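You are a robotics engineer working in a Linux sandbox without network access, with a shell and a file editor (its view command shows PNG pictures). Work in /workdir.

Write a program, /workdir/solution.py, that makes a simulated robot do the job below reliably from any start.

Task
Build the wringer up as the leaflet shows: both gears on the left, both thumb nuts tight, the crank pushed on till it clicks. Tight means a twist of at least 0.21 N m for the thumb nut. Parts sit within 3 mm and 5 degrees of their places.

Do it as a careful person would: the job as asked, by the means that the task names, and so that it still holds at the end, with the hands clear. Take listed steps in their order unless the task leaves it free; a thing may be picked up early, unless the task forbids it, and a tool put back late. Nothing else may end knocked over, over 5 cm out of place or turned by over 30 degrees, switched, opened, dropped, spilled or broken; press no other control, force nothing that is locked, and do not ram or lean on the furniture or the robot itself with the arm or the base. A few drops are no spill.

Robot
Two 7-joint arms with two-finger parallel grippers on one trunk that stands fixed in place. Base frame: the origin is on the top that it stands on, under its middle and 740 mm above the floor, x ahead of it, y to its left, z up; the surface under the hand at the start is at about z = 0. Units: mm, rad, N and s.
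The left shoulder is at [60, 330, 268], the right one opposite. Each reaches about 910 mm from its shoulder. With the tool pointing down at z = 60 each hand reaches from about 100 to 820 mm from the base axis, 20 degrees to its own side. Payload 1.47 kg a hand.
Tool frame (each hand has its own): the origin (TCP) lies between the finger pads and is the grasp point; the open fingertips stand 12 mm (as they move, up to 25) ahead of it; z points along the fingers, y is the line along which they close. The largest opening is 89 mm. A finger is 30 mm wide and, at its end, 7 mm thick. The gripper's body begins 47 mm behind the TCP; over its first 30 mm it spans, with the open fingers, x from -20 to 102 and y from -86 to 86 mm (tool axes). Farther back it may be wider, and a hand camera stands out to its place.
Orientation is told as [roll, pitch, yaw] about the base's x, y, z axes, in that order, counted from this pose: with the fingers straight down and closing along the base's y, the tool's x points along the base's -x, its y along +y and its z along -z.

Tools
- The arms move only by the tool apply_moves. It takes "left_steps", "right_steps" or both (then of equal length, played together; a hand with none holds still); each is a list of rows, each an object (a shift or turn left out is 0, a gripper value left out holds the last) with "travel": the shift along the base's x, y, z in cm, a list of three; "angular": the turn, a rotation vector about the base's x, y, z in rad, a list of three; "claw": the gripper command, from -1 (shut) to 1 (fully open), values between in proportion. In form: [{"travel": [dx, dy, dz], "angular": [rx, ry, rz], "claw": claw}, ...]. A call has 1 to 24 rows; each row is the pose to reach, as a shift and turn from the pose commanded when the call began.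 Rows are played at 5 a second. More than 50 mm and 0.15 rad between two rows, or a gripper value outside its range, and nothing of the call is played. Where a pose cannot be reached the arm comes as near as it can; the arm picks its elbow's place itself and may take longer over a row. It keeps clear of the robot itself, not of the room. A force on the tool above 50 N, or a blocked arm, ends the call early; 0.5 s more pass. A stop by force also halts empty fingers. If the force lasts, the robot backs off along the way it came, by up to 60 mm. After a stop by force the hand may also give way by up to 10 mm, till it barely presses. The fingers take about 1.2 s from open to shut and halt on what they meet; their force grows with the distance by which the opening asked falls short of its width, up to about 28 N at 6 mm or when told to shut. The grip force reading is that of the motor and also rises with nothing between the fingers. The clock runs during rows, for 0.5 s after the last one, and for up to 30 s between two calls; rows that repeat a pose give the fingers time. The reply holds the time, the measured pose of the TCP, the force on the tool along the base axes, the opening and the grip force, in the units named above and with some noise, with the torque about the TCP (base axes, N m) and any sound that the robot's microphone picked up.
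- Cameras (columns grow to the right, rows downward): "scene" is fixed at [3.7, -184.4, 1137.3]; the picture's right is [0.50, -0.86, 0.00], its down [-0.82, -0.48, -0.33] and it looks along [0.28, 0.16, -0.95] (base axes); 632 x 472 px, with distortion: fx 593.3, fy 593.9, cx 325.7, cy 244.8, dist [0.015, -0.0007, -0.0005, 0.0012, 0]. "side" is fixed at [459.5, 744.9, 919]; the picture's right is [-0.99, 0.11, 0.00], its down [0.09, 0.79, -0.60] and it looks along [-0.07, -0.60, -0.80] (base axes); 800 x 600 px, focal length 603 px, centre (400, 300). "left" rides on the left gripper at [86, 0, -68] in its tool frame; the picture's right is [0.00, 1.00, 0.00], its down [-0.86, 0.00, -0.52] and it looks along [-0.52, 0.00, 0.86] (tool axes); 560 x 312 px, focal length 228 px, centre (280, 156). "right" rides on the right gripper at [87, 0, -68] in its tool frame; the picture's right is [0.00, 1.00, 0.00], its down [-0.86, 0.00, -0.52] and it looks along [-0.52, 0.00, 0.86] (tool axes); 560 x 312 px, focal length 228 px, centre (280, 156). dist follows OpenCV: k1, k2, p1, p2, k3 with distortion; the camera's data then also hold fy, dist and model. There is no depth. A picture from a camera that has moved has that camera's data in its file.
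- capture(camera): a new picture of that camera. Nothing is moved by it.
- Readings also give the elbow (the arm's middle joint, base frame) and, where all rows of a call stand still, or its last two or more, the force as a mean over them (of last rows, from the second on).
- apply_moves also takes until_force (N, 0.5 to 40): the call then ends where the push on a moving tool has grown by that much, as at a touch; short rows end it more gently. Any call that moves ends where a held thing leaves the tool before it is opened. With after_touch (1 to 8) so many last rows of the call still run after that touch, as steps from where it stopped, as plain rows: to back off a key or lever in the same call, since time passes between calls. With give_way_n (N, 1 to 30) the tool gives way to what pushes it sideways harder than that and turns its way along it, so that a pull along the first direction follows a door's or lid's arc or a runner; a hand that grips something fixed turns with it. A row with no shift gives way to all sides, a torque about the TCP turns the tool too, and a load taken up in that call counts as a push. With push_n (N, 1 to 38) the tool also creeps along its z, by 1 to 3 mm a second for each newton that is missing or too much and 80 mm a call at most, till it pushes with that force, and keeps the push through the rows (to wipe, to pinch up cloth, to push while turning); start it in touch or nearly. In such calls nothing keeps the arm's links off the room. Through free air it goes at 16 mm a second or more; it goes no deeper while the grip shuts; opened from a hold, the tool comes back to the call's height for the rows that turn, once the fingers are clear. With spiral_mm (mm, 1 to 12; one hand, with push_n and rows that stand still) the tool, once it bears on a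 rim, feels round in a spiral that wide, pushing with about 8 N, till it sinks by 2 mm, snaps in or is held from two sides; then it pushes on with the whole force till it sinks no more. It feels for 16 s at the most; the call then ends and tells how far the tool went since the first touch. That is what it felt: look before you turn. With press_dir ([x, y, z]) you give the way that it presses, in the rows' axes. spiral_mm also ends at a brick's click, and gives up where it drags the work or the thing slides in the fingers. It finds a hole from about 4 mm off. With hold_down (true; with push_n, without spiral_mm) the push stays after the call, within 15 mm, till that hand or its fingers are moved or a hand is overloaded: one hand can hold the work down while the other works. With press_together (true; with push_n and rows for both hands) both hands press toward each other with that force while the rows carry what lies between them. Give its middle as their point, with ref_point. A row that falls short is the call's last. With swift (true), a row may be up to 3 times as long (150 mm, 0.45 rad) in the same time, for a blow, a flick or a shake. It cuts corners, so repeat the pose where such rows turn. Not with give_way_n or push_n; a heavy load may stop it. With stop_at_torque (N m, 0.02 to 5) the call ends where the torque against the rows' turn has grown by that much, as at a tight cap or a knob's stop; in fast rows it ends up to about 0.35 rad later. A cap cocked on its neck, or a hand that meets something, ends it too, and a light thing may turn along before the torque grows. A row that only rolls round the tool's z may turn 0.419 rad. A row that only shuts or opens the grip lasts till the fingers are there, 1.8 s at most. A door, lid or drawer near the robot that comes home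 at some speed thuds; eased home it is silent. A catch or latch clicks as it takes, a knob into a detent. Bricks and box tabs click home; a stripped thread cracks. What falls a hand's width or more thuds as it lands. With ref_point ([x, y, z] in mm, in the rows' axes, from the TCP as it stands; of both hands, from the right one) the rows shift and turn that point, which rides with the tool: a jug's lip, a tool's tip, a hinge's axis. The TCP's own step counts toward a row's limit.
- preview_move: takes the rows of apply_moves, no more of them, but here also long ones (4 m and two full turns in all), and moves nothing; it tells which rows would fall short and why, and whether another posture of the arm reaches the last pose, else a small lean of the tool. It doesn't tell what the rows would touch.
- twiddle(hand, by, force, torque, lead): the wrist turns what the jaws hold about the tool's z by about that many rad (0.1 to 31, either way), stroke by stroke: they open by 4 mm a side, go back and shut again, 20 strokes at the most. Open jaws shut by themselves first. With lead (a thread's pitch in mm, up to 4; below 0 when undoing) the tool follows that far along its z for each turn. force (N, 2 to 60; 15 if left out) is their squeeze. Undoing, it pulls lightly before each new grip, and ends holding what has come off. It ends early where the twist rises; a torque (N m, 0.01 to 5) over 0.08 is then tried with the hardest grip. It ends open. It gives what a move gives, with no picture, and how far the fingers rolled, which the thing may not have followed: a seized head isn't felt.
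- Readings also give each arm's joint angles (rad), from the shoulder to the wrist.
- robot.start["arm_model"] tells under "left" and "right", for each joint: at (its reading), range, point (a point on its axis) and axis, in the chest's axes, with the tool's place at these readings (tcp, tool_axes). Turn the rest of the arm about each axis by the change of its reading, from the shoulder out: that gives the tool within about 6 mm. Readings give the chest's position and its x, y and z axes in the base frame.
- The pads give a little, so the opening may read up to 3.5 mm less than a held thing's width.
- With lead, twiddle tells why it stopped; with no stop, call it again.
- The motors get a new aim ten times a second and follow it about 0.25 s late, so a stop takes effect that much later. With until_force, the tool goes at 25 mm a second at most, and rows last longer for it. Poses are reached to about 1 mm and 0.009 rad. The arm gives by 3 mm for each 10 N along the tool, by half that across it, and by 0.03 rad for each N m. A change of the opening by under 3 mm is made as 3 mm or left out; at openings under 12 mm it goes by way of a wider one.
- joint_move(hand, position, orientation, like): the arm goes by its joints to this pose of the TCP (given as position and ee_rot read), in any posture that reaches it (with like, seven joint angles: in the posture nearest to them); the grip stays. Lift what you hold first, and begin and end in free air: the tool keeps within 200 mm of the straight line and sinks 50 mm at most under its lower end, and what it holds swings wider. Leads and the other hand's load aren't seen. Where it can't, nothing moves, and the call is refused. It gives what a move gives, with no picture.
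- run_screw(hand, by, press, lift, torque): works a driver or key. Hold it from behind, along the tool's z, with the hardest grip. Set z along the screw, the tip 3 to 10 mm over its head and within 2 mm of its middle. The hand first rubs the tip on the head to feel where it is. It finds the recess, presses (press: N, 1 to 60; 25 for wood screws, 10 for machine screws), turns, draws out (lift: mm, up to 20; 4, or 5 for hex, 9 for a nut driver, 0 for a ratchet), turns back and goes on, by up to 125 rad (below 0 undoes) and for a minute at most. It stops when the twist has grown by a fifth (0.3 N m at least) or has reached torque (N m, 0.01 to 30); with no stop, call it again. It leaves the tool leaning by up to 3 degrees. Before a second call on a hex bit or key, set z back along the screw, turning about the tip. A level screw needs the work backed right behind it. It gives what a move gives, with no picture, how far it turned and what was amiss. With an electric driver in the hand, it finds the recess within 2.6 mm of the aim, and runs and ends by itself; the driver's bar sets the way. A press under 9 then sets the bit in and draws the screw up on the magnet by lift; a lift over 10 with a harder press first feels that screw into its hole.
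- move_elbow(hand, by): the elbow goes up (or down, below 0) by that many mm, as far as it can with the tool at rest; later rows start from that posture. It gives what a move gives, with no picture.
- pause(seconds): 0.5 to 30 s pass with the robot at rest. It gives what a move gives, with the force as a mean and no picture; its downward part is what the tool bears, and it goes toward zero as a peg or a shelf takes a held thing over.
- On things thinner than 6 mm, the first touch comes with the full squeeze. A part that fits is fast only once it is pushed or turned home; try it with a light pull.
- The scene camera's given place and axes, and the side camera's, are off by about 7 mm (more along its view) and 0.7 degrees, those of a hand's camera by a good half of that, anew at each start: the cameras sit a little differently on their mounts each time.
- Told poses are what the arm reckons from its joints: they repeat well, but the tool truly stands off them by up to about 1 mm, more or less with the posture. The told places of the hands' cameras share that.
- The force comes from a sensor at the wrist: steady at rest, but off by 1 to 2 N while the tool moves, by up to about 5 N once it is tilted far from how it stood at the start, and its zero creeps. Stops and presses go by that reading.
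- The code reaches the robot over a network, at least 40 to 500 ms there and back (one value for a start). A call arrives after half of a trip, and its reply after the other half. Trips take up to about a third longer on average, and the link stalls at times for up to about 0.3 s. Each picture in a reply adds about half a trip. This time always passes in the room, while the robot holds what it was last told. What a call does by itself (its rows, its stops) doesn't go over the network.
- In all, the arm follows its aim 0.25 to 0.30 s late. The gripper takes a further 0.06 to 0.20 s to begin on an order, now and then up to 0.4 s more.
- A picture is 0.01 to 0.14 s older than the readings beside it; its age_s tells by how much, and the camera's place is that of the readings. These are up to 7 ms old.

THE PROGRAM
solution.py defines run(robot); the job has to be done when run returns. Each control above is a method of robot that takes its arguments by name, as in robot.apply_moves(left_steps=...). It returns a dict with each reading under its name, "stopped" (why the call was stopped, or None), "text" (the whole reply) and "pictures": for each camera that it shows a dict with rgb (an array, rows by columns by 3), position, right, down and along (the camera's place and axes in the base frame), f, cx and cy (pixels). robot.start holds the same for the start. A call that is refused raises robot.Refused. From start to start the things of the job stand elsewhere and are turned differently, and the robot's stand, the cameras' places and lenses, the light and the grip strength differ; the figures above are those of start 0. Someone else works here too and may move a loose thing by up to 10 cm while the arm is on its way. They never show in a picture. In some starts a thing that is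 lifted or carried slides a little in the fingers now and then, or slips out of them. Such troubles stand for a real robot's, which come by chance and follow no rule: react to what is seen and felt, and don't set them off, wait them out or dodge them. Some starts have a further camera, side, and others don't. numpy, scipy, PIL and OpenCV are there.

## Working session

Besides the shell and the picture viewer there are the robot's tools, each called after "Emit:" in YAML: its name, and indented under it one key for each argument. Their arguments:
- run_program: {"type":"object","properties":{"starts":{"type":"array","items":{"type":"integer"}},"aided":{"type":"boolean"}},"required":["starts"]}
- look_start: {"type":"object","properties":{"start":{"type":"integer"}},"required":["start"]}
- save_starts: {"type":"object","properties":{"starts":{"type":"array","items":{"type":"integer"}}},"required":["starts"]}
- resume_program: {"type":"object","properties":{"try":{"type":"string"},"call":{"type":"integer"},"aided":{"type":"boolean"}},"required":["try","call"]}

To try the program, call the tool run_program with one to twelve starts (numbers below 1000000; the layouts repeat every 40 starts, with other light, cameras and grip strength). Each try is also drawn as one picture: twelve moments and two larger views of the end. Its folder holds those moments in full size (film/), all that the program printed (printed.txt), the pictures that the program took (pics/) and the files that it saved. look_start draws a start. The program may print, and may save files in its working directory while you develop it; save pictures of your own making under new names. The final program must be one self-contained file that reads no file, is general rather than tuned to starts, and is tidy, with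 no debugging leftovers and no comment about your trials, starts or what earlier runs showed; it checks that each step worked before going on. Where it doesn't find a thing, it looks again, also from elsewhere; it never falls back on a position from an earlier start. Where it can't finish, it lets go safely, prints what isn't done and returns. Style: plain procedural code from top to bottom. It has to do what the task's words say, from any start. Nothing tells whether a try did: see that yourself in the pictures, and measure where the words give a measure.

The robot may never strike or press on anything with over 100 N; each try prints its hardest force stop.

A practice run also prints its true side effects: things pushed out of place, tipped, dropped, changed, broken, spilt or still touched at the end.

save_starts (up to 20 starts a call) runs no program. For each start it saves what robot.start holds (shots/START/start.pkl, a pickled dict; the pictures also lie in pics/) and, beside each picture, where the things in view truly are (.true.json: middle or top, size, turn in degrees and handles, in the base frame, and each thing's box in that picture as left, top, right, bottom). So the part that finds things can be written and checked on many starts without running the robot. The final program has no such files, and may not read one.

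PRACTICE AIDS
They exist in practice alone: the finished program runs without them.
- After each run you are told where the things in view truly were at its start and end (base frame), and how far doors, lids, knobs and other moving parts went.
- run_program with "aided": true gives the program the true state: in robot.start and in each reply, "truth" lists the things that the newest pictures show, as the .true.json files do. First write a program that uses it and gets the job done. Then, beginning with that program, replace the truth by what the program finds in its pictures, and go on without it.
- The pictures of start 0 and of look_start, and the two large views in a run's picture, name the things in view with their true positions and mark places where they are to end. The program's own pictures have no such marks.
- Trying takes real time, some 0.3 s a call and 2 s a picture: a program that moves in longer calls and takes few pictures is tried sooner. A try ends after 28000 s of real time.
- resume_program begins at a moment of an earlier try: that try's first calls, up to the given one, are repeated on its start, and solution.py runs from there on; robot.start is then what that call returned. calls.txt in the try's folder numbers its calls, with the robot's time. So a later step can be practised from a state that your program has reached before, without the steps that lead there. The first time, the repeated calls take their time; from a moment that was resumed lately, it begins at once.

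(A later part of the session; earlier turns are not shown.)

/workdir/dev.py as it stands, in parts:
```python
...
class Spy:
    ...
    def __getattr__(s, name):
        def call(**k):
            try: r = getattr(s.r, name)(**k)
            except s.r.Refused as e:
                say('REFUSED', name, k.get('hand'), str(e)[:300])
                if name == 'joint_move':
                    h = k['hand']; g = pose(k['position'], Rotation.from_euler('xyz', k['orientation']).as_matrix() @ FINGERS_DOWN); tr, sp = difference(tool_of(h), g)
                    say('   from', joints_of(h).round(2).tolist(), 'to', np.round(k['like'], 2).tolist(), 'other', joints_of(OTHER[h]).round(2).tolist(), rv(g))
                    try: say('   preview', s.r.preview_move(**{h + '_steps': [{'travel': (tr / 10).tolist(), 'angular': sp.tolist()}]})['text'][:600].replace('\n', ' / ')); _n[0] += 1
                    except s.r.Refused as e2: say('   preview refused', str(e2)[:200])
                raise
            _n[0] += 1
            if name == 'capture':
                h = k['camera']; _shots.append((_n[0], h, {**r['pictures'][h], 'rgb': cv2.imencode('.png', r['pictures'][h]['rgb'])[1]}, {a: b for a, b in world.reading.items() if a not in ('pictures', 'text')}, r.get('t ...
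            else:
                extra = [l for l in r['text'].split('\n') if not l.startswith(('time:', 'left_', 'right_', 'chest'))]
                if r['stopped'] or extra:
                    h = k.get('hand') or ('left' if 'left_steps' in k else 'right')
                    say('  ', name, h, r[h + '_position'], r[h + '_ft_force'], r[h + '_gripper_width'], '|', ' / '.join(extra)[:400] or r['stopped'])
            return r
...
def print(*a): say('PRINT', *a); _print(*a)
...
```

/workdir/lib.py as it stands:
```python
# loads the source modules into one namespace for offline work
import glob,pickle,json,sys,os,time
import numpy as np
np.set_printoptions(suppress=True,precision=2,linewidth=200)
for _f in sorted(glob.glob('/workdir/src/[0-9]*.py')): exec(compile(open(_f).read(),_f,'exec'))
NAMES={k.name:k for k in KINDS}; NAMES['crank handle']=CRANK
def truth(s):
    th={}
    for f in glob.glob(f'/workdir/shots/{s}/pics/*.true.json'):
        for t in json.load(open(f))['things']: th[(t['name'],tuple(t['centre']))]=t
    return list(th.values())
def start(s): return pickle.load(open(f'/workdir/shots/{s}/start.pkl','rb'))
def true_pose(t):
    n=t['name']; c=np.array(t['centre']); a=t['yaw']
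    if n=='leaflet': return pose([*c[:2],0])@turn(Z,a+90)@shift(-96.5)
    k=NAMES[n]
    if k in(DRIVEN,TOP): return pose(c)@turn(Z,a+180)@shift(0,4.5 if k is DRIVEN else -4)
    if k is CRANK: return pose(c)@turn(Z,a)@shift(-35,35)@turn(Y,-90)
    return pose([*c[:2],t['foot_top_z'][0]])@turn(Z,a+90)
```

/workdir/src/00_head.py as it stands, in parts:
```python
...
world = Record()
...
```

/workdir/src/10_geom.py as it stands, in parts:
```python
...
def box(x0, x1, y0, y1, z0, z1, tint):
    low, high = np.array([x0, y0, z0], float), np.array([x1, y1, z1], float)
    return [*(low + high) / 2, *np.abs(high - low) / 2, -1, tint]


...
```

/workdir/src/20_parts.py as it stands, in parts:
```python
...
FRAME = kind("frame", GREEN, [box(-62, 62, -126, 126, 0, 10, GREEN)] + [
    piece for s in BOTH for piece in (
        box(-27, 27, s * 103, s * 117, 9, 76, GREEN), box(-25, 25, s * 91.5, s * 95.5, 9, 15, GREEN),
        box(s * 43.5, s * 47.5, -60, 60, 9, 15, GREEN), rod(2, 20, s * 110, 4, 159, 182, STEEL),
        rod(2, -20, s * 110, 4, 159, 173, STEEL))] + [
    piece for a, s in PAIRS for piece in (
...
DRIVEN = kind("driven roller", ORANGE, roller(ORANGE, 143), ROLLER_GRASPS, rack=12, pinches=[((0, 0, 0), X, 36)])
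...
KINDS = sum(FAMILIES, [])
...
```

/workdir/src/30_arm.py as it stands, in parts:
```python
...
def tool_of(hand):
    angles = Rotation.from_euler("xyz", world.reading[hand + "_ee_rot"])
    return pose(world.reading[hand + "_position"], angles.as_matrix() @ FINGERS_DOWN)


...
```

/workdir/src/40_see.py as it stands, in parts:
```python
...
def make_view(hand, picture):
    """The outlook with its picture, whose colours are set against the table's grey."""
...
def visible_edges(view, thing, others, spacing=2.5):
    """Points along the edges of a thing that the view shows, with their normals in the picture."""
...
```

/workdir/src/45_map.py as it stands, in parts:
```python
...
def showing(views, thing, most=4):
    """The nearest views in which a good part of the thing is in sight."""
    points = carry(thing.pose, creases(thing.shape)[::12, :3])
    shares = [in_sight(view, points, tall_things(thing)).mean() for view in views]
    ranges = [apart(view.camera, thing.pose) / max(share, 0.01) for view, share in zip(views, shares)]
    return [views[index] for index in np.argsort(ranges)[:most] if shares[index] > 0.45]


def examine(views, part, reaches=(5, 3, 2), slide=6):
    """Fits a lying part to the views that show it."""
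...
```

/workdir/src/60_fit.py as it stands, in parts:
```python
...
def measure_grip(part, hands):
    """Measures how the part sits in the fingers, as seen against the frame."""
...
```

```bash
cd /workdir && cut -c1-330 runs/010_start8/log.txt | tail -n +10
```

```text
[95 196] identify 1 views at [575.  145.7]: crank 0.81 [588.6 127.1  11.9] up [ 1. -0. -0.] cpu 0.3
[100 205] identify 2 views at [575.  145.7]: crank 0.79 [588.4 127.3  11.8] up [ 1.  0. -0.] cpu 0.8
[103 213] identify 1 views at [ 280.  -576.8]: thumb nut 0.93 [ 280.1 -578.2    6.5] up [0. 0. 1.] cpu 0.5
[106 218] identify 1 views at [ 332.5 -681.8]: thumb nut 0.96 [ 333.5 -681.6    6.5] up [0. 0. 1.] cpu 0.5
[108 225] REFUSED joint_move left it found no way there; nothing moved
[108 225]    from [0.29, 0.29, 0.06, 1.38, -0.03, 0.86, -1.5] to [1.2, 1.13, 0.3, 1.03, -0.12, 0.32, -0.23] other [-0.87, -0.55, -0.02, 2.05, -0.01, 1.64, 0.68] [ 217.9 -489.    98.9  103.3 -102.9   38.5]
[108 225]    preview every row is in reach
[110 227] REFUSED joint_move left it found no way there; nothing moved
[110 227]    from [0.65, 0.46, 0.26, 1.21, -0.14, 0.69, -1.3] to [1.2, 1.13, 0.3, 1.03, -0.12, 0.32, -0.23] other [-0.87, -0.55, -0.02, 2.05, -0.01, 1.64, 0.68] [ 217.9 -489.    98.9  103.3 -102.9   38.5]
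[110 227]    preview every row is in reach
[114 233] identify 1 views at [ 217.5 -544.3]: pressure block 0.91 [ 217.6 -549.1   10.9] up [-0. -0.  1.] cpu 0.4
[117 236] identify 1 views at [ 150.  -549.3]: pressure block 0.91 [ 146.7 -553.9   11. ] up [-0. -0.  1.] cpu 0.4
[118 241] route none cpu 2.0
[119 246] REFUSED joint_move left it found no way there; nothing moved
[119 246]    from [0.81, 0.32, 0.34, 1.71, 0.08, 1.79, -1.59] to [1.28, 0.44, 0.03, 1.8, 0.4, 1.04, -2.06] other [-0.87, -0.54, -0.02, 2.05, -0.01, 1.64, 0.69] [ 131.6 -207.2  112.5    0.4 -158.7   -0.5]
[119 246]    preview left hand would fall short: row 1 (row 1: the arm would meet the other arm; short by 20.0 mm and 0.07 rad; no clear posture reaches the last pose from here; it does with the tool turned by [-0.244, 0.0, 0.087] rad about the base axes)
[121 249] REFUSED joint_move left it found no way there; nothing moved
[121 249]    from [1.05, 0.38, 0.24, 1.78, 0.17, 1.42, -1.75] to [1.28, 0.44, 0.03, 1.8, 0.4, 1.04, -2.06] other [-0.87, -0.54, -0.02, 2.05, -0.01, 1.64, 0.69] [ 131.6 -207.2  112.5    0.4 -158.7   -0.5]
[121 249]    preview left hand would fall short: row 1 (row 1: the arm would meet the other arm; short by 27.0 mm and 0.105 rad; no clear posture reaches the last pose from here; it does with the tool turned by [-0.244, 0.0, 0.087] rad about the base axes)
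[126 255] identify 1 views at [ 110.  -206.8]: bearing fork 0.66 [ 105.2 -207.8   24.9] up [-0.  0.  1.] cpu 0.5
[126 255] route none cpu 0.8
[133 272] identify 2 views at [ 110.  -206.8]: bearing fork 0.80 [ 104.9 -207.9   24.5] up [-0.  0.  1.] cpu 1.1
[137 282] identify 1 views at [ 177.5 -664.3]: bearing fork 0.74 [ 171.5 -668.8   24.9] up [ 0. -0.  1.] cpu 0.4
[140 288] identify 2 views at [ 177.5 -664.3]: bearing fork 0.81 [ 171.2 -669.    24.5] up [ 0. -0.  1.] cpu 1.1
[144 297] identify 1 views at [ 477.5 -299.3]: pressure spring 0.70 [ 479.3 -298.3    9.1] up [-0. -0.  1.] cpu 0.1
[147 303] identify 2 views at [ 477.5 -299.3]: pressure spring 0.78 [ 478.4 -298.     8.8] up [-0. -0.  1.] cpu 0.2
[151 309] identify 1 views at [ 422.5 -449.3]: pressure spring 0.79 [ 421.5 -447.7    9. ] up [-0. -0.  1.] cpu 0.1
[154 315] identify 2 views at [ 422.5 -449.3]: pressure spring 0.89 [ 421.5 -448.2    8.8] up [-0. -0.  1.] cpu 0.2
[154 315] ===== drip pan
[155 315]    apply_moves right [432.6, -459.3, 110.7] [0.0, 0.4, -0.3] 19.1 | right joints allow a turn about the tool's z of: [2.618, -3.491]
[159 321]    apply_moves right [267.7, -468.3, 71.0] [0.5, 0.3, -0.3] 19.1 | right joints allow a turn about the tool's z of: [3.84, -3.665]
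[160 324]    apply_moves right [268.1, -468.7, 32.4] [0.1, 0.5, -0.7] 19.1 | right joints allow a turn about the tool's z of: [3.665, -3.665]
[161 327]    apply_moves right [268.0, -468.6, 32.4] [0.0, 0.7, -0.6] 2.7 | right joints allow a turn about the tool's z of: [3.665, -3.665]
[162 329]    apply_moves right [268.7, -468.6, 57.9] [0.1, 0.1, -2.1] 2.7 | right joints allow a turn about the tool's z of: [3.665, -3.665]
[163 330]    apply_moves right [268.5, -468.6, 116.8] [-0.1, 0.0, -1.6] 2.7 | right joints allow a turn about the tool's z of: [4.189, -3.665]
[163 332] pick_up drip pan right sup 0.94 moved [ 0.9 -0.8  0.2] width 2.7 cost 0.7 lean 0 cpu 0.5
[167 339] measure_grip 1 sup 0.94 change [ 0.   2.1 -0.  -0.  -1.1  0.2] at [  0.3   2.1 214.3  -0.   -1.4   0.1] cpu 0.1
[168 339]    apply_moves right [381.4, -263.6, 245.9] [-0.1, 0.0, -1.8] 2.7 | right joints allow a turn about the tool's z of: [5.76, -2.967]
[169 340]    apply_moves right [380.6, -263.5, 53.7] [0.3, 0.1, -1.8] 2.7 | right joints allow a turn about the tool's z of: [4.538, -1.745]
[171 359] post_watcher ['left', 'right'] cam [-184.  185.  149.] cpu 5.1
[174 360] measure_grip 2 sup 0.89 change [ 0.3 -2.2  0.8  0.2  0.  -0. ] at [-0.3 -2.3 23.4  0.1  0.2  0.1] cpu 0.2
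[175 360]    apply_moves right [380.2, -260.8, 52.4] [0.2, -0.5, -1.7] 2.7 | right joints allow a turn about the tool's z of: [4.363, -1.745]
[176 362]    apply_moves right [380.5, -261.2, 52.2] [0.0, -0.3, -1.7] 2.7 | right joints allow a turn about the tool's z of: [4.363, -1.745]
[177 363]    apply_moves right [381.1, -261.9, 53.0] [-0.4, -0.3, -1.8] 2.7 | right joints allow a turn about the tool's z of: [4.363, -1.745]
[178 364]    apply_moves right [380.2, -261.0, 52.5] [-0.2, 0.1, -1.7] 2.7 | right joints allow a turn about the tool's z of: [4.363, -1.745]
[181 366] measure_grip 2 sup 0.87 change [ 0.2 -1.  -0.6  0.  -0.  -0. ] at [ 0.1 -1.  21.  -0.3 -0.4  0.1] cpu 0.2
[182 366]    apply_moves right [380.8, -259.7, 53.7] [0.1, 0.2, -1.5] 2.7 | right joints allow a turn about the tool's z of: [4.363, -1.745]
[183 368]    apply_moves right [380.1, -260.5, 53.1] [-0.2, -0.3, -2.0] 2.7 | right joints allow a turn about the tool's z of: [4.363, -1.745]
[184 369]    apply_moves right [379.9, -260.3, 52.6] [0.1, 0.0, -2.0] 2.7 | right joints allow a turn about the tool's z of: [4.363, -1.745]
[185 370]    apply_moves right [380.9, -259.4, 53.7] [-0.1, 0.0, -1.9] 2.7 | right joints allow a turn about the tool's z of: [4.363, -1.745]
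[188 372] measure_grip 2 sup 0.90 change [-0.2  3.6  0.6 -0.2 -0.   0.1] at [ 0.1  4.2 23.1 -0.3  0.1  0.2] cpu 0.2
[189 372]    apply_moves right [380.9, -264.3, 52.1] [-0.2, -0.3, -1.8] 2.7 | right joints allow a turn about the tool's z of: [4.538, -1.745]
[190 374]    apply_moves right [381.1, -264.2, 52.9] [0.1, 0.1, -1.6] 2.7 | right joints allow a turn about the tool's z of: [4.538, -1.745]
[191 375]    apply_moves right [380.0, -263.8, 52.4] [0.1, 0.3, -1.8] 2.7 | right joints allow a turn about the tool's z of: [4.538, -1.745]
[192 376]    apply_moves right [380.6, -264.6, 53.3] [-0.2, -0.3, -1.8] 2.7 | right joints allow a turn about the tool's z of: [4.538, -1.745]
[193 377]    apply_moves right [381.0, -264.4, 45.2] [-1.2, 0.0, 1.0] 2.7 | right joints allow a turn about the tool's z of: [4.363, -1.745] / stopped in row 3 (right hand): the force on the tool changed by as much as was asked; the commanded pose now lies on the row's line, as far along as the tool got
[194 378]    apply_moves right [379.8, -263.8, 53.0] [-0.2, -0.2, -1.5] 2.7 | right joints allow a turn about the tool's z of: [4.538, -1.745]
[197 381] measure_grip 2 sup 0.89 change [ 0.1 -3.5 -0.4 -1.3  0.1  0.1] at [-0.7 -2.9 22.1 -0.7  0.2 -0. ] cpu 0.2
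[198 381]    apply_moves right [380.8, -261.7, 52.2] [-0.3, 0.2, -1.9] 2.7 | right joints allow a turn about the tool's z of: [4.538, -1.571]
[199 383]    apply_moves right [380.7, -260.0, 52.9] [-0.4, -0.1, -1.9] 2.7 | right joints allow a turn about the tool's z of: [4.538, -1.571]
[200 384]    apply_moves right [380.6, -261.8, 52.5] [0.0, -0.2, -1.8] 2.7 | right joints allow a turn about the tool's z of: [4.538, -1.571]
[201 385]    apply_moves right [379.8, -261.1, 53.6] [0.1, 0.4, -1.7] 2.7 | right joints allow a turn about the tool's z of: [4.538, -1.745]
[204 387] measure_grip 2 sup 0.89 change [-0.1 -0.1  0.1 -0.1 -0.  -0.1] at [-0.4 -0.  22.6 -0.4 -0.4 -0.1] cpu 0.2
[205 387]    apply_moves right [380.9, -262.4, 52.0] [0.1, 0.0, -1.4] 2.7 | right joints allow a turn about the tool's z of: [4.538, -1.571]
[206 389]    apply_moves right [380.8, -260.3, 53.4] [-0.5, 0.1, -1.6] 2.7 | right joints allow a turn about the tool's z of: [4.538, -1.571]
[207 390]    apply_moves right [379.7, -261.4, 52.5] [-0.2, 0.1, -1.9] 2.7 | right joints allow a turn about the tool's z of: [4.538, -1.571]
[208 391]    apply_moves right [381.7, -261.3, 52.5] [-0.1, -0.2, -2.0] 2.7 | right joints allow a turn about the tool's z of: [4.538, -1.571]
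[211 393] measure_grip 2 sup 0.89 change [ 0.1 -1.  -0.7  0.1 -0.   0. ] at [ 1.1 -1.  21.2  0.   0.  -0. ] cpu 0.2
[212 393]    apply_moves right [380.4, -260.4, 53.2] [-0.1, 0.0, -1.5] 2.7 | right joints allow a turn about the tool's z of: [4.538, -1.571]
[213 395]    apply_moves right [380.9, -260.5, 43.9] [-0.6, -0.7, 0.1] 2.7 | right joints allow a turn about the tool's z of: [4.538, -1.571] / stopped in row 3 (right hand): the force on the tool changed by as much as was asked; the commanded pose now lies on the row's line, as far along as the tool got
[214 396]    apply_moves right [380.1, -259.9, 53.5] [-0.2, 0.3, -2.2] 2.7 | right joints allow a turn about the tool's z of: [4.538, -1.745]
[217 399] measure_grip 2 sup 0.87 change [ 0.1  4.7  1.6  0.7 -0.1 -0.1] at [-0.3  4.7 23.5  0.6 -0.1  0. ] cpu 0.2
[218 399]    apply_moves right [380.2, -264.9, 51.8] [0.0, 0.2, -1.6] 2.7 | right joints allow a turn about the tool's z of: [4.538, -1.745]
[219 400]    apply_moves right [380.9, -263.9, 52.4] [0.0, 0.0, -1.7] 2.7 | right joints allow a turn about the tool's z of: [4.538, -1.571]
[220 402]    apply_moves right [380.1, -264.9, 51.6] [-0.6, 0.3, -1.5] 2.7 | right joints allow a turn about the tool's z of: [4.538, -1.571]
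[221 402]    apply_moves right [380.8, -264.3, 51.6] [-0.2, 0.1, -1.6] 2.7 | right joints allow a turn about the tool's z of: [4.538, -1.571]
[224 405] measure_grip 2 sup 0.89 change [-0.2 -3.  -0.7  0.3 -0.   0. ] at [ 0.4 -2.7 20.8  0.5 -0.2  0. ] cpu 0.2
[225 405]    apply_moves right [380.9, -260.8, 53.1] [0.1, -0.4, -2.1] 2.7 | right joints allow a turn about the tool's z of: [4.538, -1.745]
[226 406]    apply_moves right [379.9, -262.1, 52.5] [-0.3, -0.1, -2.0] 2.7 | right joints allow a turn about the tool's z of: [4.538, -1.745]
[227 408]    apply_moves right [380.7, -261.1, 52.6] [-0.2, 0.3, -1.9] 2.7 | right joints allow a turn about the tool's z of: [4.538, -1.745]
[228 408]    apply_moves right [380.7, -261.3, 52.9] [0.0, 0.2, -1.9] 2.7 | right joints allow a turn about the tool's z of: [4.538, -1.745]
[231 411] measure_grip 2 sup 0.88 change [-0.1  0.2  0.2  0.   0.1  0.1] at [ 0.   0.4 22.4  0.1  0.1  0. ] cpu 0.2
[232 411]    apply_moves right [380.7, -261.3, 52.8] [0.0, 0.2, -1.8] 2.7 | right joints allow a turn about the tool's z of: [4.538, -1.745]
[233 412]    apply_moves right [379.7, -261.8, 52.2] [-0.4, -0.4, -1.6] 2.7 | right joints allow a turn about the tool's z of: [4.538, -1.745]
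[234 413]    apply_moves right [381.5, -261.9, 52.8] [-0.1, 0.0, -1.4] 2.7 | right joints allow a turn about the tool's z of: [4.538, -1.745]
[235 414]    apply_moves right [380.7, -261.2, 52.6] [-0.4, -0.1, -1.5] 2.7 | right joints allow a turn about the tool's z of: [4.538, -1.745]
[236 415]    apply_moves right [381.1, -262.2, 41.9] [-0.2, -0.3, -1.6] 2.7 | right joints allow a turn about the tool's z of: [4.363, -1.571] / stopped in row 3 (right hand): the force on the tool changed by as much as was asked; the commanded pose now lies on the row's line, as far along as the tool got
[236 417] insert at [ 0.7 -0.2 11.2  0.1 -0.2 -0.4] F [-0.2, -0.3, -1.6] cpu 9.3
[237 417]    apply_moves right [380.5, -261.4, 41.7] [-0.3, 0.0, -0.5] 10.7 | right joints allow a turn about the tool's z of: [4.363, -1.571]
[238 419]    apply_moves right [380.0, -262.0, 66.5] [0.0, -0.3, -0.3] 10.7 | right joints allow a turn about the tool's z of: [4.538, -1.745]
[239 421]    apply_moves right [380.2, -261.6, 246.9] [-0.1, -0.4, -0.2] 10.7 | right joints allow a turn about the tool's z of: [5.061, -2.967]
[242 425] inspect (array([-0.1, -0.3, -0.1]), array([ 0.1, -0.4, -0.6])) sup 0.93 cpu 0.4
[242 425] do_step ok cpu 10.5
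[242 425] ===== left bearing fork
[243 425]    apply_moves right [380.3, -261.6, 246.6] [-0.2, -0.3, -0.3] 38.9 | right joints allow a turn about the tool's z of: [5.061, -2.967]
[248 436]    apply_moves right [171.0, -669.5, 103.3] [-0.5, -0.1, -0.3] 38.9 | right joints allow a turn about the tool's z of: [1.571, -4.712]
[249 439]    apply_moves right [170.9, -669.5, 64.4] [0.0, -0.1, 0.4] 38.9 | right joints allow a turn about the tool's z of: [1.396, -4.538]
[250 441]    apply_moves right [170.8, -669.5, 64.4] [0.0, -0.1, 0.6] 23.1 | right joints allow a turn about the tool's z of: [1.396, -4.538]
[251 443]    apply_moves right [171.0, -669.0, 89.9] [-0.4, -0.5, -1.6] 23.1 | right joints allow a turn about the tool's z of: [1.571, -4.712]
[252 445]    apply_moves right [171.1, -669.3, 148.4] [0.1, -0.3, -1.2] 23.1 | right joints allow a turn about the tool's z of: [1.571, -5.411]
[252 446] pick_up bearing fork right sup 0.89 moved [-0.4 -0.5 -0.2] width 23.1 cost 0.3 lean 0 cpu 0.3
[255 451] measure_grip 1 sup 0.97 change [ 0.9 -1.  -0.7 -0.2  0.1  0.3] at [  -1.2  110.6  209.7   -0.2    0.5 -179.9] cpu 0.1
[256 451]    apply_moves right [341.1, -139.6, 275.7] [-0.3, -0.4, -1.3] 23.1 | right joints allow a turn about the tool's z of: [3.142, -4.887]
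[257 453]    apply_moves right [341.1, -140.1, 232.2] [-0.2, -0.2, -1.1] 23.1 | right joints allow a turn about the tool's z of: [3.142, -4.712]
[260 469] post_watcher ['left', 'right'] cam [ -0. 215.  46.] cpu 6.6
[263 470] measure_grip 2 sup 0.88 change [-0.5  0.1  1.1 -0.1 -0.2 -0.2] at [  0.4 109.4 167.8   0.5   0.4 179.9] cpu 0.3
[264 470]    apply_moves right [340.2, -139.5, 230.7] [0.0, 0.1, -1.2] 23.1 | right joints allow a turn about the tool's z of: [3.316, -4.712]
[265 472]    apply_moves right [339.4, -140.4, 229.8] [-0.2, -0.3, -1.4] 23.1 | right joints allow a turn about the tool's z of: [3.316, -4.712]
[266 473]    apply_moves right [340.7, -140.2, 230.3] [0.1, -0.1, -1.5] 23.1 | right joints allow a turn about the tool's z of: [3.316, -4.712]
[267 474]    apply_moves right [340.3, -139.5, 229.8] [-0.1, -0.5, -1.6] 23.1 | right joints allow a turn about the tool's z of: [3.316, -4.712]
[270 476] measure_grip 2 sup 0.89 change [ 0.1  0.  -0.1  0.   0.  -0. ] at [  -0.2  110.   165.5   -0.3   -0.4 -179.6] cpu 0.3
[271 476]    apply_moves right [340.4, -139.6, 230.7] [-0.1, -0.2, -1.3] 23.1 | right joints allow a turn about the tool's z of: [3.316, -4.712]
[272 478]    apply_moves right [340.2, -139.7, 230.3] [-0.1, -0.3, -1.3] 23.1 | right joints allow a turn about the tool's z of: [3.316, -4.712]
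[273 479]    apply_moves right [340.3, -139.6, 230.0] [0.0, 0.3, -1.4] 23.1 | right joints allow a turn about the tool's z of: [3.316, -4.712]
[274 480]    apply_moves right [340.3, -139.4, 231.0] [0.2, -0.3, -1.8] 23.1 | right joints allow a turn about the tool's z of: [3.316, -4.712]
[275 481]    apply_moves right [340.5, -139.8, 140.6] [-1.7, -1.4, 5.9] 23.1 | right joints allow a turn about the tool's z of: [2.618, -4.538]
[275 486] insert at [ -0.  109.8  76.3   0.3   0.3 180. ] F [-1.7, -1.4, 5.9] cpu 8.0
[276 486]    apply_moves right [340.5, -139.9, 140.6] [0.0, -0.2, -0.1] 30.9 | right joints allow a turn about the tool's z of: [2.618, -4.538]
[277 487]    apply_moves right [340.1, -140.1, 162.7] [-0.5, -0.4, -0.6] 30.9 | right joints allow a turn about the tool's z of: [3.316, -4.538]
[278 489]    apply_moves right [340.3, -140.5, 275.1] [0.3, -0.2, -0.5] 30.9 | right joints allow a turn about the tool's z of: [3.316, -4.887]
[281 493] inspect (array([ 0.2, -1. , -0.2]), array([-0.8,  0. ,  0.4])) sup 0.77 cpu 0.4
[281 493] do_step ok cpu 10.0
[281 493] ===== right bearing fork
[282 493]    apply_moves right [340.3, -140.5, 275.1] [0.2, -0.4, -0.5] 38.9 | right joints allow a turn about the tool's z of: [3.316, -4.887]
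[286 499]    apply_moves right [119.0, -199.6, 103.8] [-0.1, -0.2, -0.6] 38.9 | right joints allow a turn about the tool's z of: [2.443, -3.316]
[287 502]    apply_moves right [112.9, -203.1, 62.6] [0.3, 0.1, -0.6] 38.9 | right joints allow a turn about the tool's z of: [0.349, -3.316]
[288 504]    apply_moves right [112.9, -203.2, 62.6] [0.1, 0.2, -0.5] 23.1 | right joints allow a turn about the tool's z of: [0.349, -3.316]
[289 506]    apply_moves right [117.3, -200.7, 87.6] [0.1, 0.0, -1.5] 23.1 | right joints allow a turn about the tool's z of: [1.396, -3.316]
[290 508]    apply_moves right [126.5, -195.1, 148.7] [0.4, 0.5, -1.6] 23.1 | right joints allow a turn about the tool's z of: [2.094, -3.316]
[290 509] pick_up bearing fork right sup 0.93 moved [ 0.   0.8 -0.3] width 23.1 cost 1.4 lean 20 cpu 0.6
[293 514] measure_grip 1 sup 0.94 change [ 1.7  0.2 -1.   0.4  1.2  0.6] at [  -2.  -109.8  210.1    1.6   -0.7 -179.4] cpu 0.2
[294 514]    apply_moves right [351.6, -359.9, 275.7] [0.4, 0.4, -1.7] 23.1 | right joints allow a turn about the tool's z of: [3.316, -3.142]
[295 516]    apply_moves right [350.7, -359.6, 229.7] [0.5, 0.1, -1.3] 23.1 | right joints allow a turn about the tool's z of: [4.538, -3.142]
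[296 526] post_watcher ['left', 'right'] cam [  0. 294.  63.] cpu 4.6
[299 527] measure_grip 2 sup 0.83 change [-1.3  0.1  0.6  0.1 -0.2  0.1] at [   0.7 -110.4  166.4   -0.5   -0.4 -179.9] cpu 0.3
[300 527]    apply_moves right [349.5, -358.9, 229.2] [0.6, -0.3, -1.2] 23.1 | right joints allow a turn about the tool's z of: [3.316, -3.142]
[301 529]    apply_moves right [349.7, -360.5, 229.0] [0.5, 0.1, -1.1] 23.1 | right joints allow a turn about the tool's z of: [3.84, -3.142]
[302 530]    apply_moves right [349.4, -358.8, 229.5] [0.5, 0.4, -1.2] 23.1 | right joints allow a turn about the tool's z of: [3.84, -3.142]
[303 531]    apply_moves right [349.2, -360.5, 229.4] [0.4, 0.3, -1.3] 23.1 | right joints allow a turn about the tool's z of: [3.316, -3.142]
[304 532]    apply_moves right [349.3, -359.7, 138.5] [0.3, 0.4, 0.8] 23.1 | right joints allow a turn about the tool's z of: [3.142, -2.967]
[304 536] insert at [  -0.3 -109.9   75.1   -0.1    0.1 -179.9] F [0.3, 0.4, 0.8] cpu 5.8
[305 536]    apply_moves right [349.5, -359.7, 138.1] [0.6, 0.3, 0.4] 30.9 | right joints allow a turn about the tool's z of: [3.142, -2.967]
[306 538]    apply_moves right [349.4, -359.5, 162.9] [0.7, 0.1, -0.2] 30.9 | right joints allow a turn about the tool's z of: [3.142, -2.967]
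[307 539]    apply_moves right [350.1, -359.9, 274.9] [0.6, 0.0, -0.3] 30.9 | right joints allow a turn about the tool's z of: [3.316, -3.142]
[310 543] inspect (array([ 0.7,  0.5, -0.7]), array([ 0.2, -0.6, -0.6])) sup 0.51 cpu 0.4
[310 543] do_step ok cpu 7.1
[310 543] ===== driven roller
[311 543]    apply_moves right [350.0, -360.0, 274.5] [0.7, -0.1, -0.4] 51.7 | right joints allow a turn about the tool's z of: [3.316, -3.142]
[317 556] PRINT driven roller: the driven roller is not where it was
[317 556] ===== driven roller
[319 559]    apply_moves right [247.7, 71.2, 258.7] [0.7, -0.2, 0.3] 88.8 | right joints allow a turn about the tool's z of: [4.363, -3.316]
[324 566] identify 1 views at [247.5  63.2]: driven roller 0.95 [248.4  61.2  29.8] up [-0.  0.  1.] cpu 0.2
[324 566] find_again driven roller cpu 2.4
[325 566]    apply_moves right [246.8, 59.5, 210.0] [0.4, -0.2, 0.4] 52.1 | right joints allow a turn about the tool's z of: [4.363, -3.316]
[328 572] PRINT driven roller: the driven roller is not where it was
[328 572] ===== driven roller
[330 574]    apply_moves right [247.9, 71.7, 258.2] [0.2, 0.0, 0.3] 88.8 | right joints allow a turn about the tool's z of: [4.363, -3.316]
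[335 581] identify 1 views at [247.5  63.2]: driven roller 0.95 [248.4  61.2  29.6] up [-0.  0.  1.] cpu 0.2
[335 581] find_again driven roller cpu 2.4
[336 581]    apply_moves right [247.1, 59.6, 210.4] [0.6, 0.0, 0.3] 52.1 | right joints allow a turn about the tool's z of: [4.363, -3.316]
[339 587] PRINT driven roller: the driven roller is not where it was
[339 587] ===== driven roller
[341 589]    apply_moves right [248.3, 71.2, 258.6] [0.2, -0.5, 0.2] 88.8 | right joints allow a turn about the tool's z of: [4.363, -3.316]
[346 596] identify 1 views at [247.5  63.2]: driven roller 0.95 [248.6  61.3  29.6] up [-0.  0.  1.] cpu 0.2
[346 596] find_again driven roller cpu 2.0
[347 596]    apply_moves right [247.2, 59.9, 210.2] [0.9, -0.3, 0.4] 52.1 | right joints allow a turn about the tool's z of: [4.363, -3.316]
[350 601] PRINT driven roller: the driven roller is not where it was
[350 601] ===== driven roller
[352 604]    apply_moves right [248.2, 72.0, 258.1] [0.7, 0.0, 0.2] 88.8 | right joints allow a turn about the tool's z of: [4.363, -3.316]
[357 611] identify 1 views at [247.5  63.2]: driven roller 0.95 [248.4  61.2  29.9] up [-0.  0.  1.] cpu 0.2
[357 611] find_again driven roller cpu 2.1
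[358 611]    apply_moves right [247.3, 59.3, 209.5] [0.2, 0.2, 0.0] 51.7 | right joints allow a turn about the tool's z of: [4.363, -3.316]
[361 616] PRINT driven roller: the driven roller is not where it was
[364 623] END real 544 cpu 106
```

View /workdir/runs/010_start0/film.png

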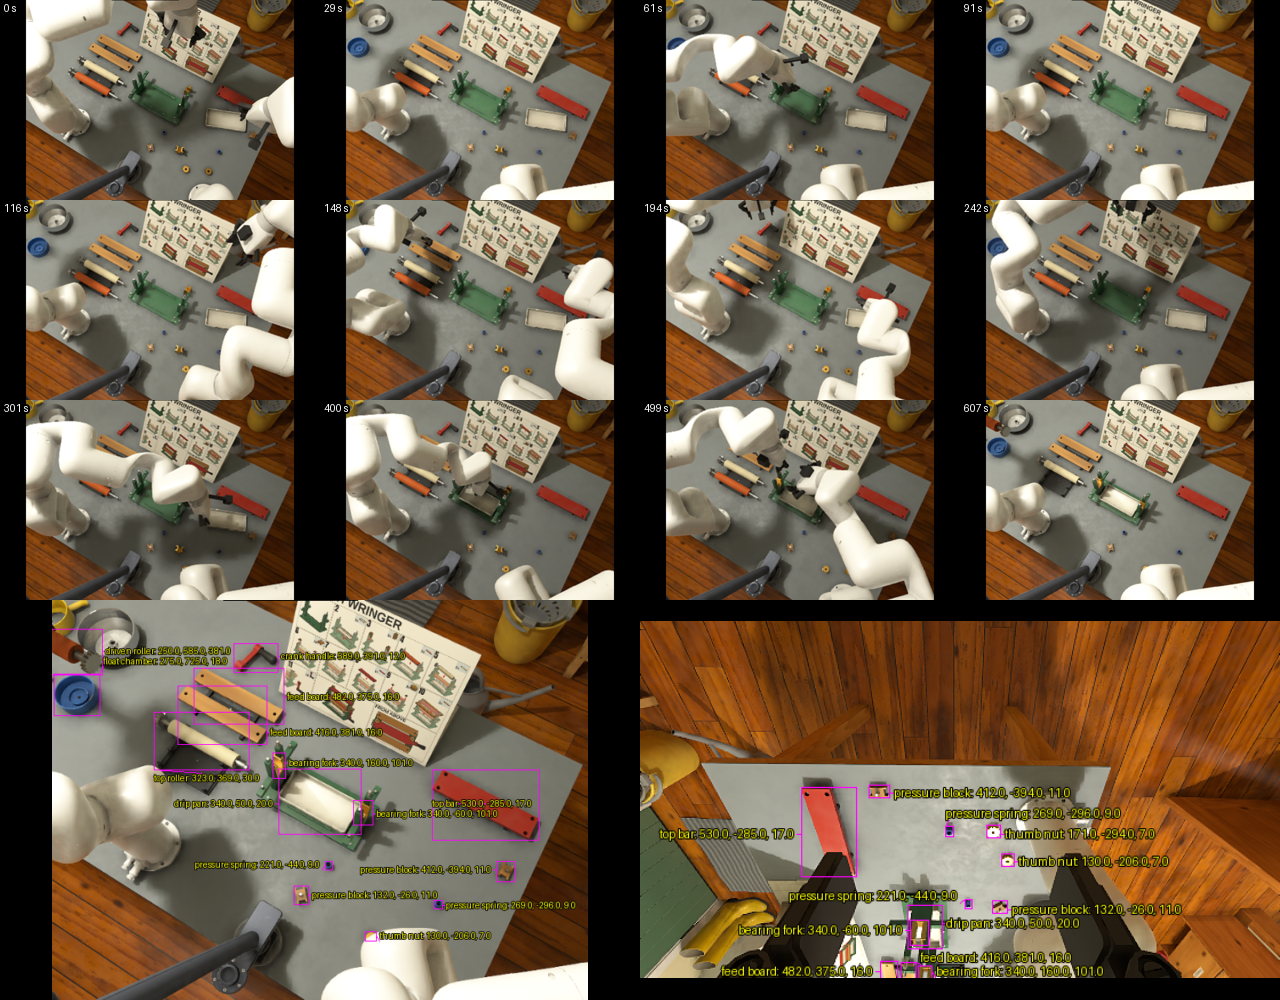

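```bash
cd /workdir && sed -i "s/if not l.startswith(('time:', 'left_', 'right_', 'chest'))\]/if not l.startswith(('time:', 'left_', 'right_', 'chest', 'left joints allow', 'right joints allow'))]/" dev.py && cat t_det.py | head -30 && cat > rp.py <<'E'
# offline replay of a dev run
from lib import *
import zlib,io,__main__
class _U(pickle.Unpickler):
    def persistent_load(s, p): k = (KINDS + [FRAME])[p[1]]; return k if p[0] == 'k' else k.shape
def rv(m): return np.r_[m[:3, 3], np.degrees(Rotation.from_matrix(m[:3, :3]).as_rotvec())]
def restore(b): vars(world).update(_U(io.BytesIO(zlib.decompress(b))).load())
def load(run):
    shots,marks=pickle.load(open(f'/workdir/runs/{run}/shots.pkl','rb'))
    return shots,marks
def pic(sh): return {**sh[2],'rgb':cv2.imdecode(sh[2]['rgb'],1)}
def view_of(sh):
    world.reading=sh[3]; v=make_view(sh[1],pic(sh)); v.rgb=pic(sh)['rgb']; v.truth=sh[4]; v.n=sh[0]; return v
def at(shots,marks,name,n):
    "restore the last mark of that name at or before call n; give the first group of views after it"
    m=[m for m in marks if m[0]==name and m[1]<=n][-1]; restore(m[2])
    g=[s for s in shots if s[0]>m[1]]; vs=[g[0]]+[s for s in g[1:2] if s[0]==g[0][0]+1]
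    return [view_of(s) for s in vs]
def overlay(v,things,k=3,others=(),box=None,dots=True):
    im=cv2.resize(v.rgb[...,::-1],None,fx=k,fy=k,interpolation=cv2.INTER_CUBIC); allp=[]
    for i,t in enumerate(things):
        e=visible_edges(v,t,[o for o in (*things,*others) if o is not t])
        if i==0: allp=e.pixels
        if dots:
          for p,c in zip(e.pixels,e.contour):
            cv2.circle(im,tuple(np.round((p+.5)*k*4-2).astype(int)),4,[(255,0,255) if c else (255,255,0),(0,255,255)][min(i,1)],-1,shift=2)
    if box and len(allp):
        c=(allp.min(0)+allp.max(0))/2*k; x0=int(np.clip(c[0]-box[0]/2,0,im.shape[1]-box[0])); y0=int(np.clip(c[1]-box[1]/2,0,im.shape[0]-box[1])); im=im[y0:y0+box[1],x0:x0+box[0]]
    elif box: im=cv2.resize(im,box)
    return im
def mosaic(ims,cols,name='v/a.png',k=1):
    ims=[cv2.resize(i,None,fx=k,fy=k,interpolation=cv2.INTER_AREA if k<1 else cv2.INTER_CUBIC) if k!=1 else i for i in ims]
    while len(ims)%cols: ims.append(0*ims[0])
    cv2.imwrite(name,np.vstack([np.hstack(ims[i:i+cols]) for i in range(0,len(ims),cols)]))
def held(): return next(p for p in world.load.values() if p)
def tr(v,name): return [(t['centre'],t['yaw'],t.get('tilt')) for t in v.truth or [] if t['name']==name]
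E
cat > x1.py <<'E'
from rp import *
sh,mk=load('010_start8'); ims=[]
for n in (186,229):
    vs=at(sh,mk,'measure_grip',n); p=held(); globals()['snap']=lambda *h:vs
    import lib; lib.snap=lambda *h:vs
    measure_grip(p,[v.hand for v in vs]); print(rv(p.pose),tr(vs[0],'drip pan'))
    ims+=[overlay(v,[p,world.frame],2,box=(700,500)) for v in vs]
vs=at(sh,mk,'pick_up',315); p=next(p for p in world.parts if p.kind is DRIVEN); e=p.pose
examine(vs,p,(8,5,3,2)); print(p.support,rv(e),rv(p.pose),tr(vs[0],'driven roller'), showing(vs,p))
ims+=[overlay(vs[0],[p],2,box=(700,500))]
mosaic(ims,2)
E
python3 x1.py
```

```text
from lib import *
def setup(s):
    st=start(s); world.reading=st; world.arms={h:model_arm(st,h) for h in HANDS}; world.mounts={h:np.eye(4) for h in HANDS}; world.load={h:None for h in HANDS}; world.parts=[]; world.fixtures=[]
    return st
def overlay(im,view,thing,col=(255,0,255),k=1,others=()):
    e=visible_edges(view,thing,others,1)
    for u,v in ((e.pixels+.5)*k-.5).round().astype(int):
        if 0<=v<im.shape[0] and 0<=u<im.shape[1]: im[v,u]=col
if __name__=='__main__':
  ims=[]
  for s in map(int,sys.argv[1:]):
    st=setup(s); T=truth(s)
    for h in HANDS:
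        t0=time.time(); v=make_view(h,st['pictures'][h]); im=cv2.resize(st['pictures'][h]['rgb'][...,::-1],None,fx=1.5,fy=1.5); free=open_ground(v,[]); known=[]
        for k in (LEAFLET,FRAME)+KINDS:
            out=[]
            for px in patches(v,k,free):
                ang=np.arange(-20,21,10) if k in(FRAME,LEAFLET) else np.arange(0,max(k.turns,1),10)
                sc,p=detect(v,k,free,px,[rested(k,k.rests[1 if k is CRANK else 0],k.rack)],ang)
                if sc>.35:
                    th=Record(shape=k.shape,pose=p); r=fit([v],th,leeway((10,10,.5),(.3,.3,10)),(5,3,2),others=known); th.pose=r.pose
                    d=min([np.linalg.norm(middle(th)[:2]-middle(Record(shape=k.shape,pose=true_pose(t)))[:2]) for t in T if NAMES.get(t['name']) is k]+[999])
                    out.append((sc,r.support,d,th))
            out.sort(key=lambda o:-o[0])
            print(s,h,k.name,' | '.join(f'{a:.2f} {b:.2f} {"OK" if d<20 else "x" if d<999 else middle(th).round()}' for a,b,d,th in out))
            for o in out[:k.count]:
                overlay(im,v,o[3],k=1.5)
            if k in(FRAME,LEAFLET) and out: known.append(out[0][3]); free=open_ground(v,known)
        ims.append(im); print('t',round(time.time()-t0,1))
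  cv2.imwrite('v/a.png',np.vstack([np.hstack(ims[i:i+2]) for i in range(0,len(ims),2)]))
[ 339.98 -245.12   22.71   -0.35    0.08    0.18] [([340.0, -249.0, 32.0], 90.0, 1)]
[ 339.91 -248.98   22.01    0.07    0.1     0.02] [([340.0, -250.0, 31.0], 90.0, 1)]
0 [248.54  65.59  29.97  -0.26  -0.01   0.06] [248.54  65.59  29.97  -0.26  -0.01   0.06] [([249.0, 61.0, 30.0], -180.0, 90)] []
```

View /workdir/v/a.png

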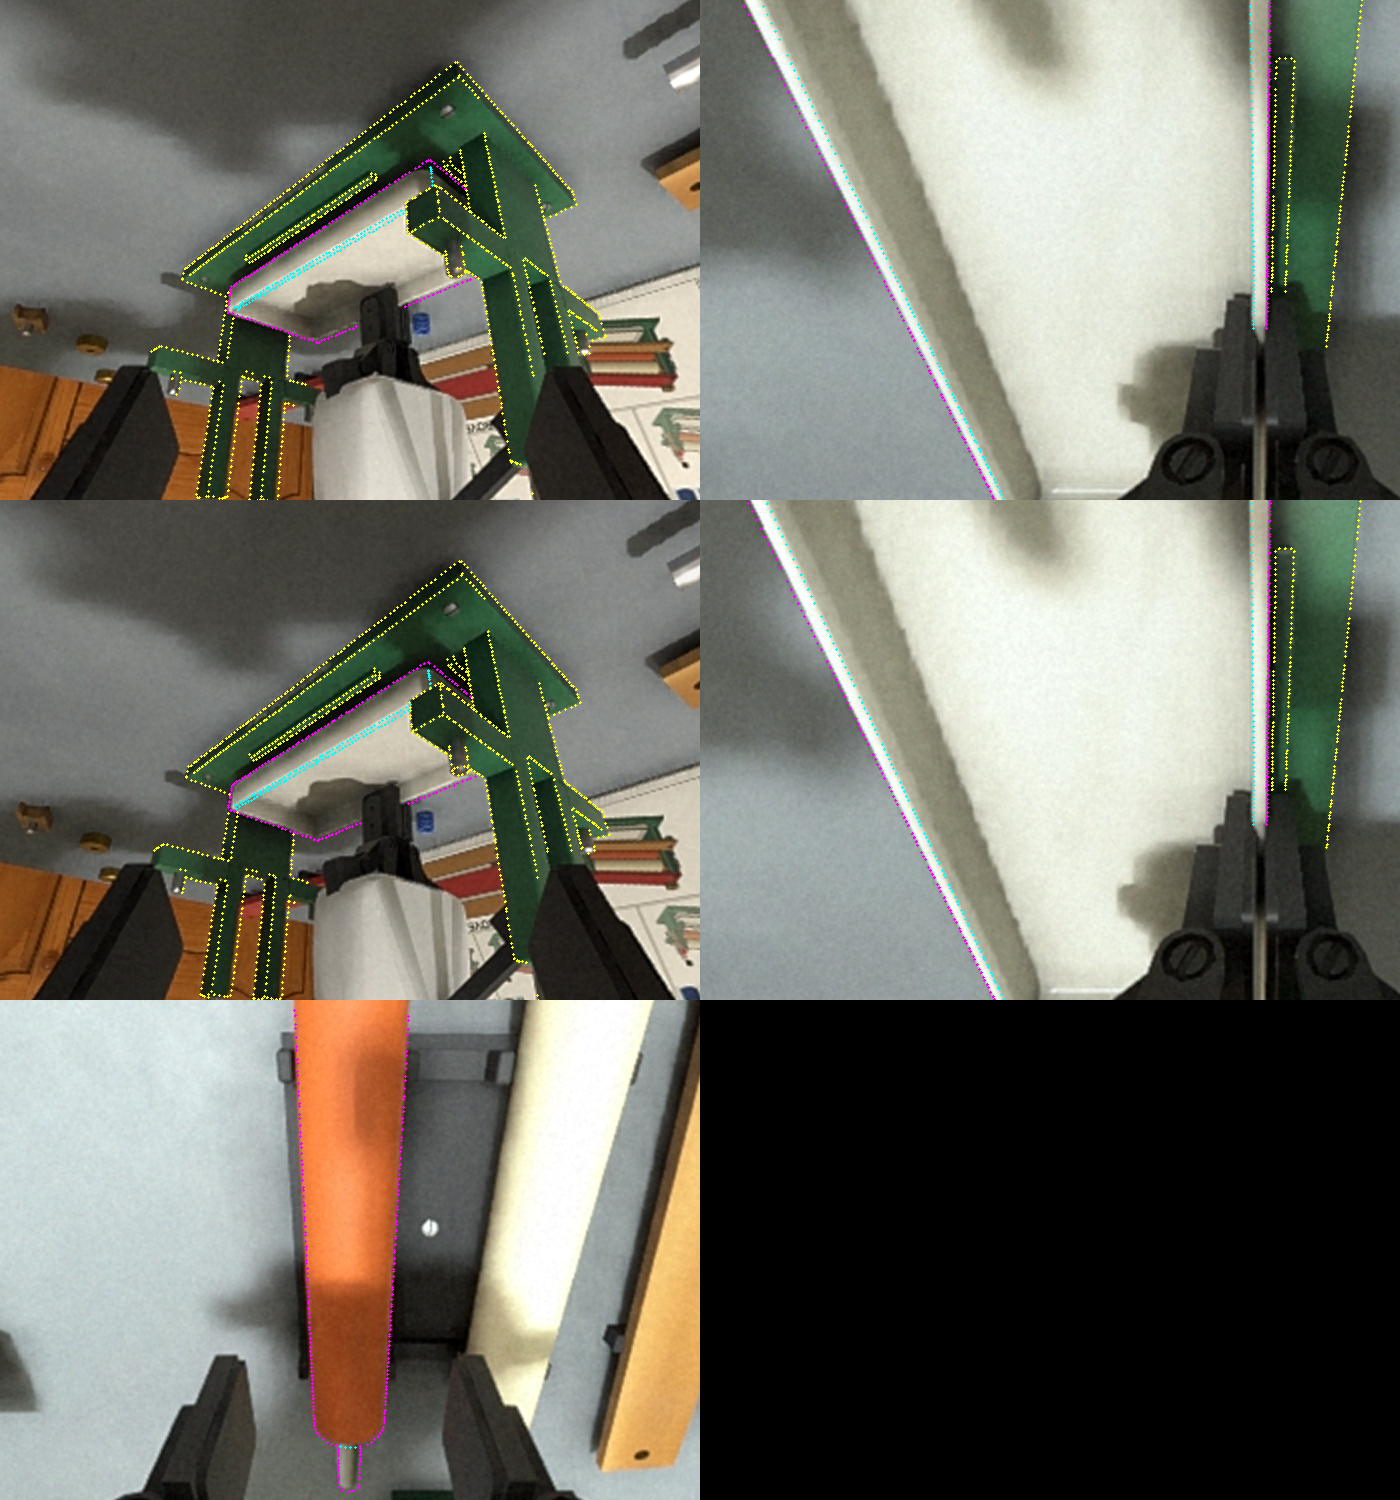

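```bash
cd /workdir && cat > x1.py <<'E'
from rp import *
import lib
sh,mk=load('010_start8'); ims=[]
for n in (165,186):
    vs=at(sh,mk,'measure_grip',n); p=held(); lib.snap=lambda *h:vs
    p.pose=tool_of(p.hand)@p.grip; ims+=[overlay(vs[-1],[p,world.frame],2)[:,:800]]
    measure_grip(p,[v.hand for v in vs]); print(rv(p.pose),tr(vs[0],'drip pan'))
    ims+=[overlay(vs[-1],[p,world.frame],2)[:,:800]]
mosaic(ims,2)
E
python3 x1.py
```

```text
[ 340.1  -247.24  213.95   -0.02   -1.39    0.07] [([340.0, -251.0, 224.0], 90.0, 1)]
[ 339.98 -245.12   22.71   -0.35    0.08    0.18] [([340.0, -249.0, 32.0], 90.0, 1)]
```

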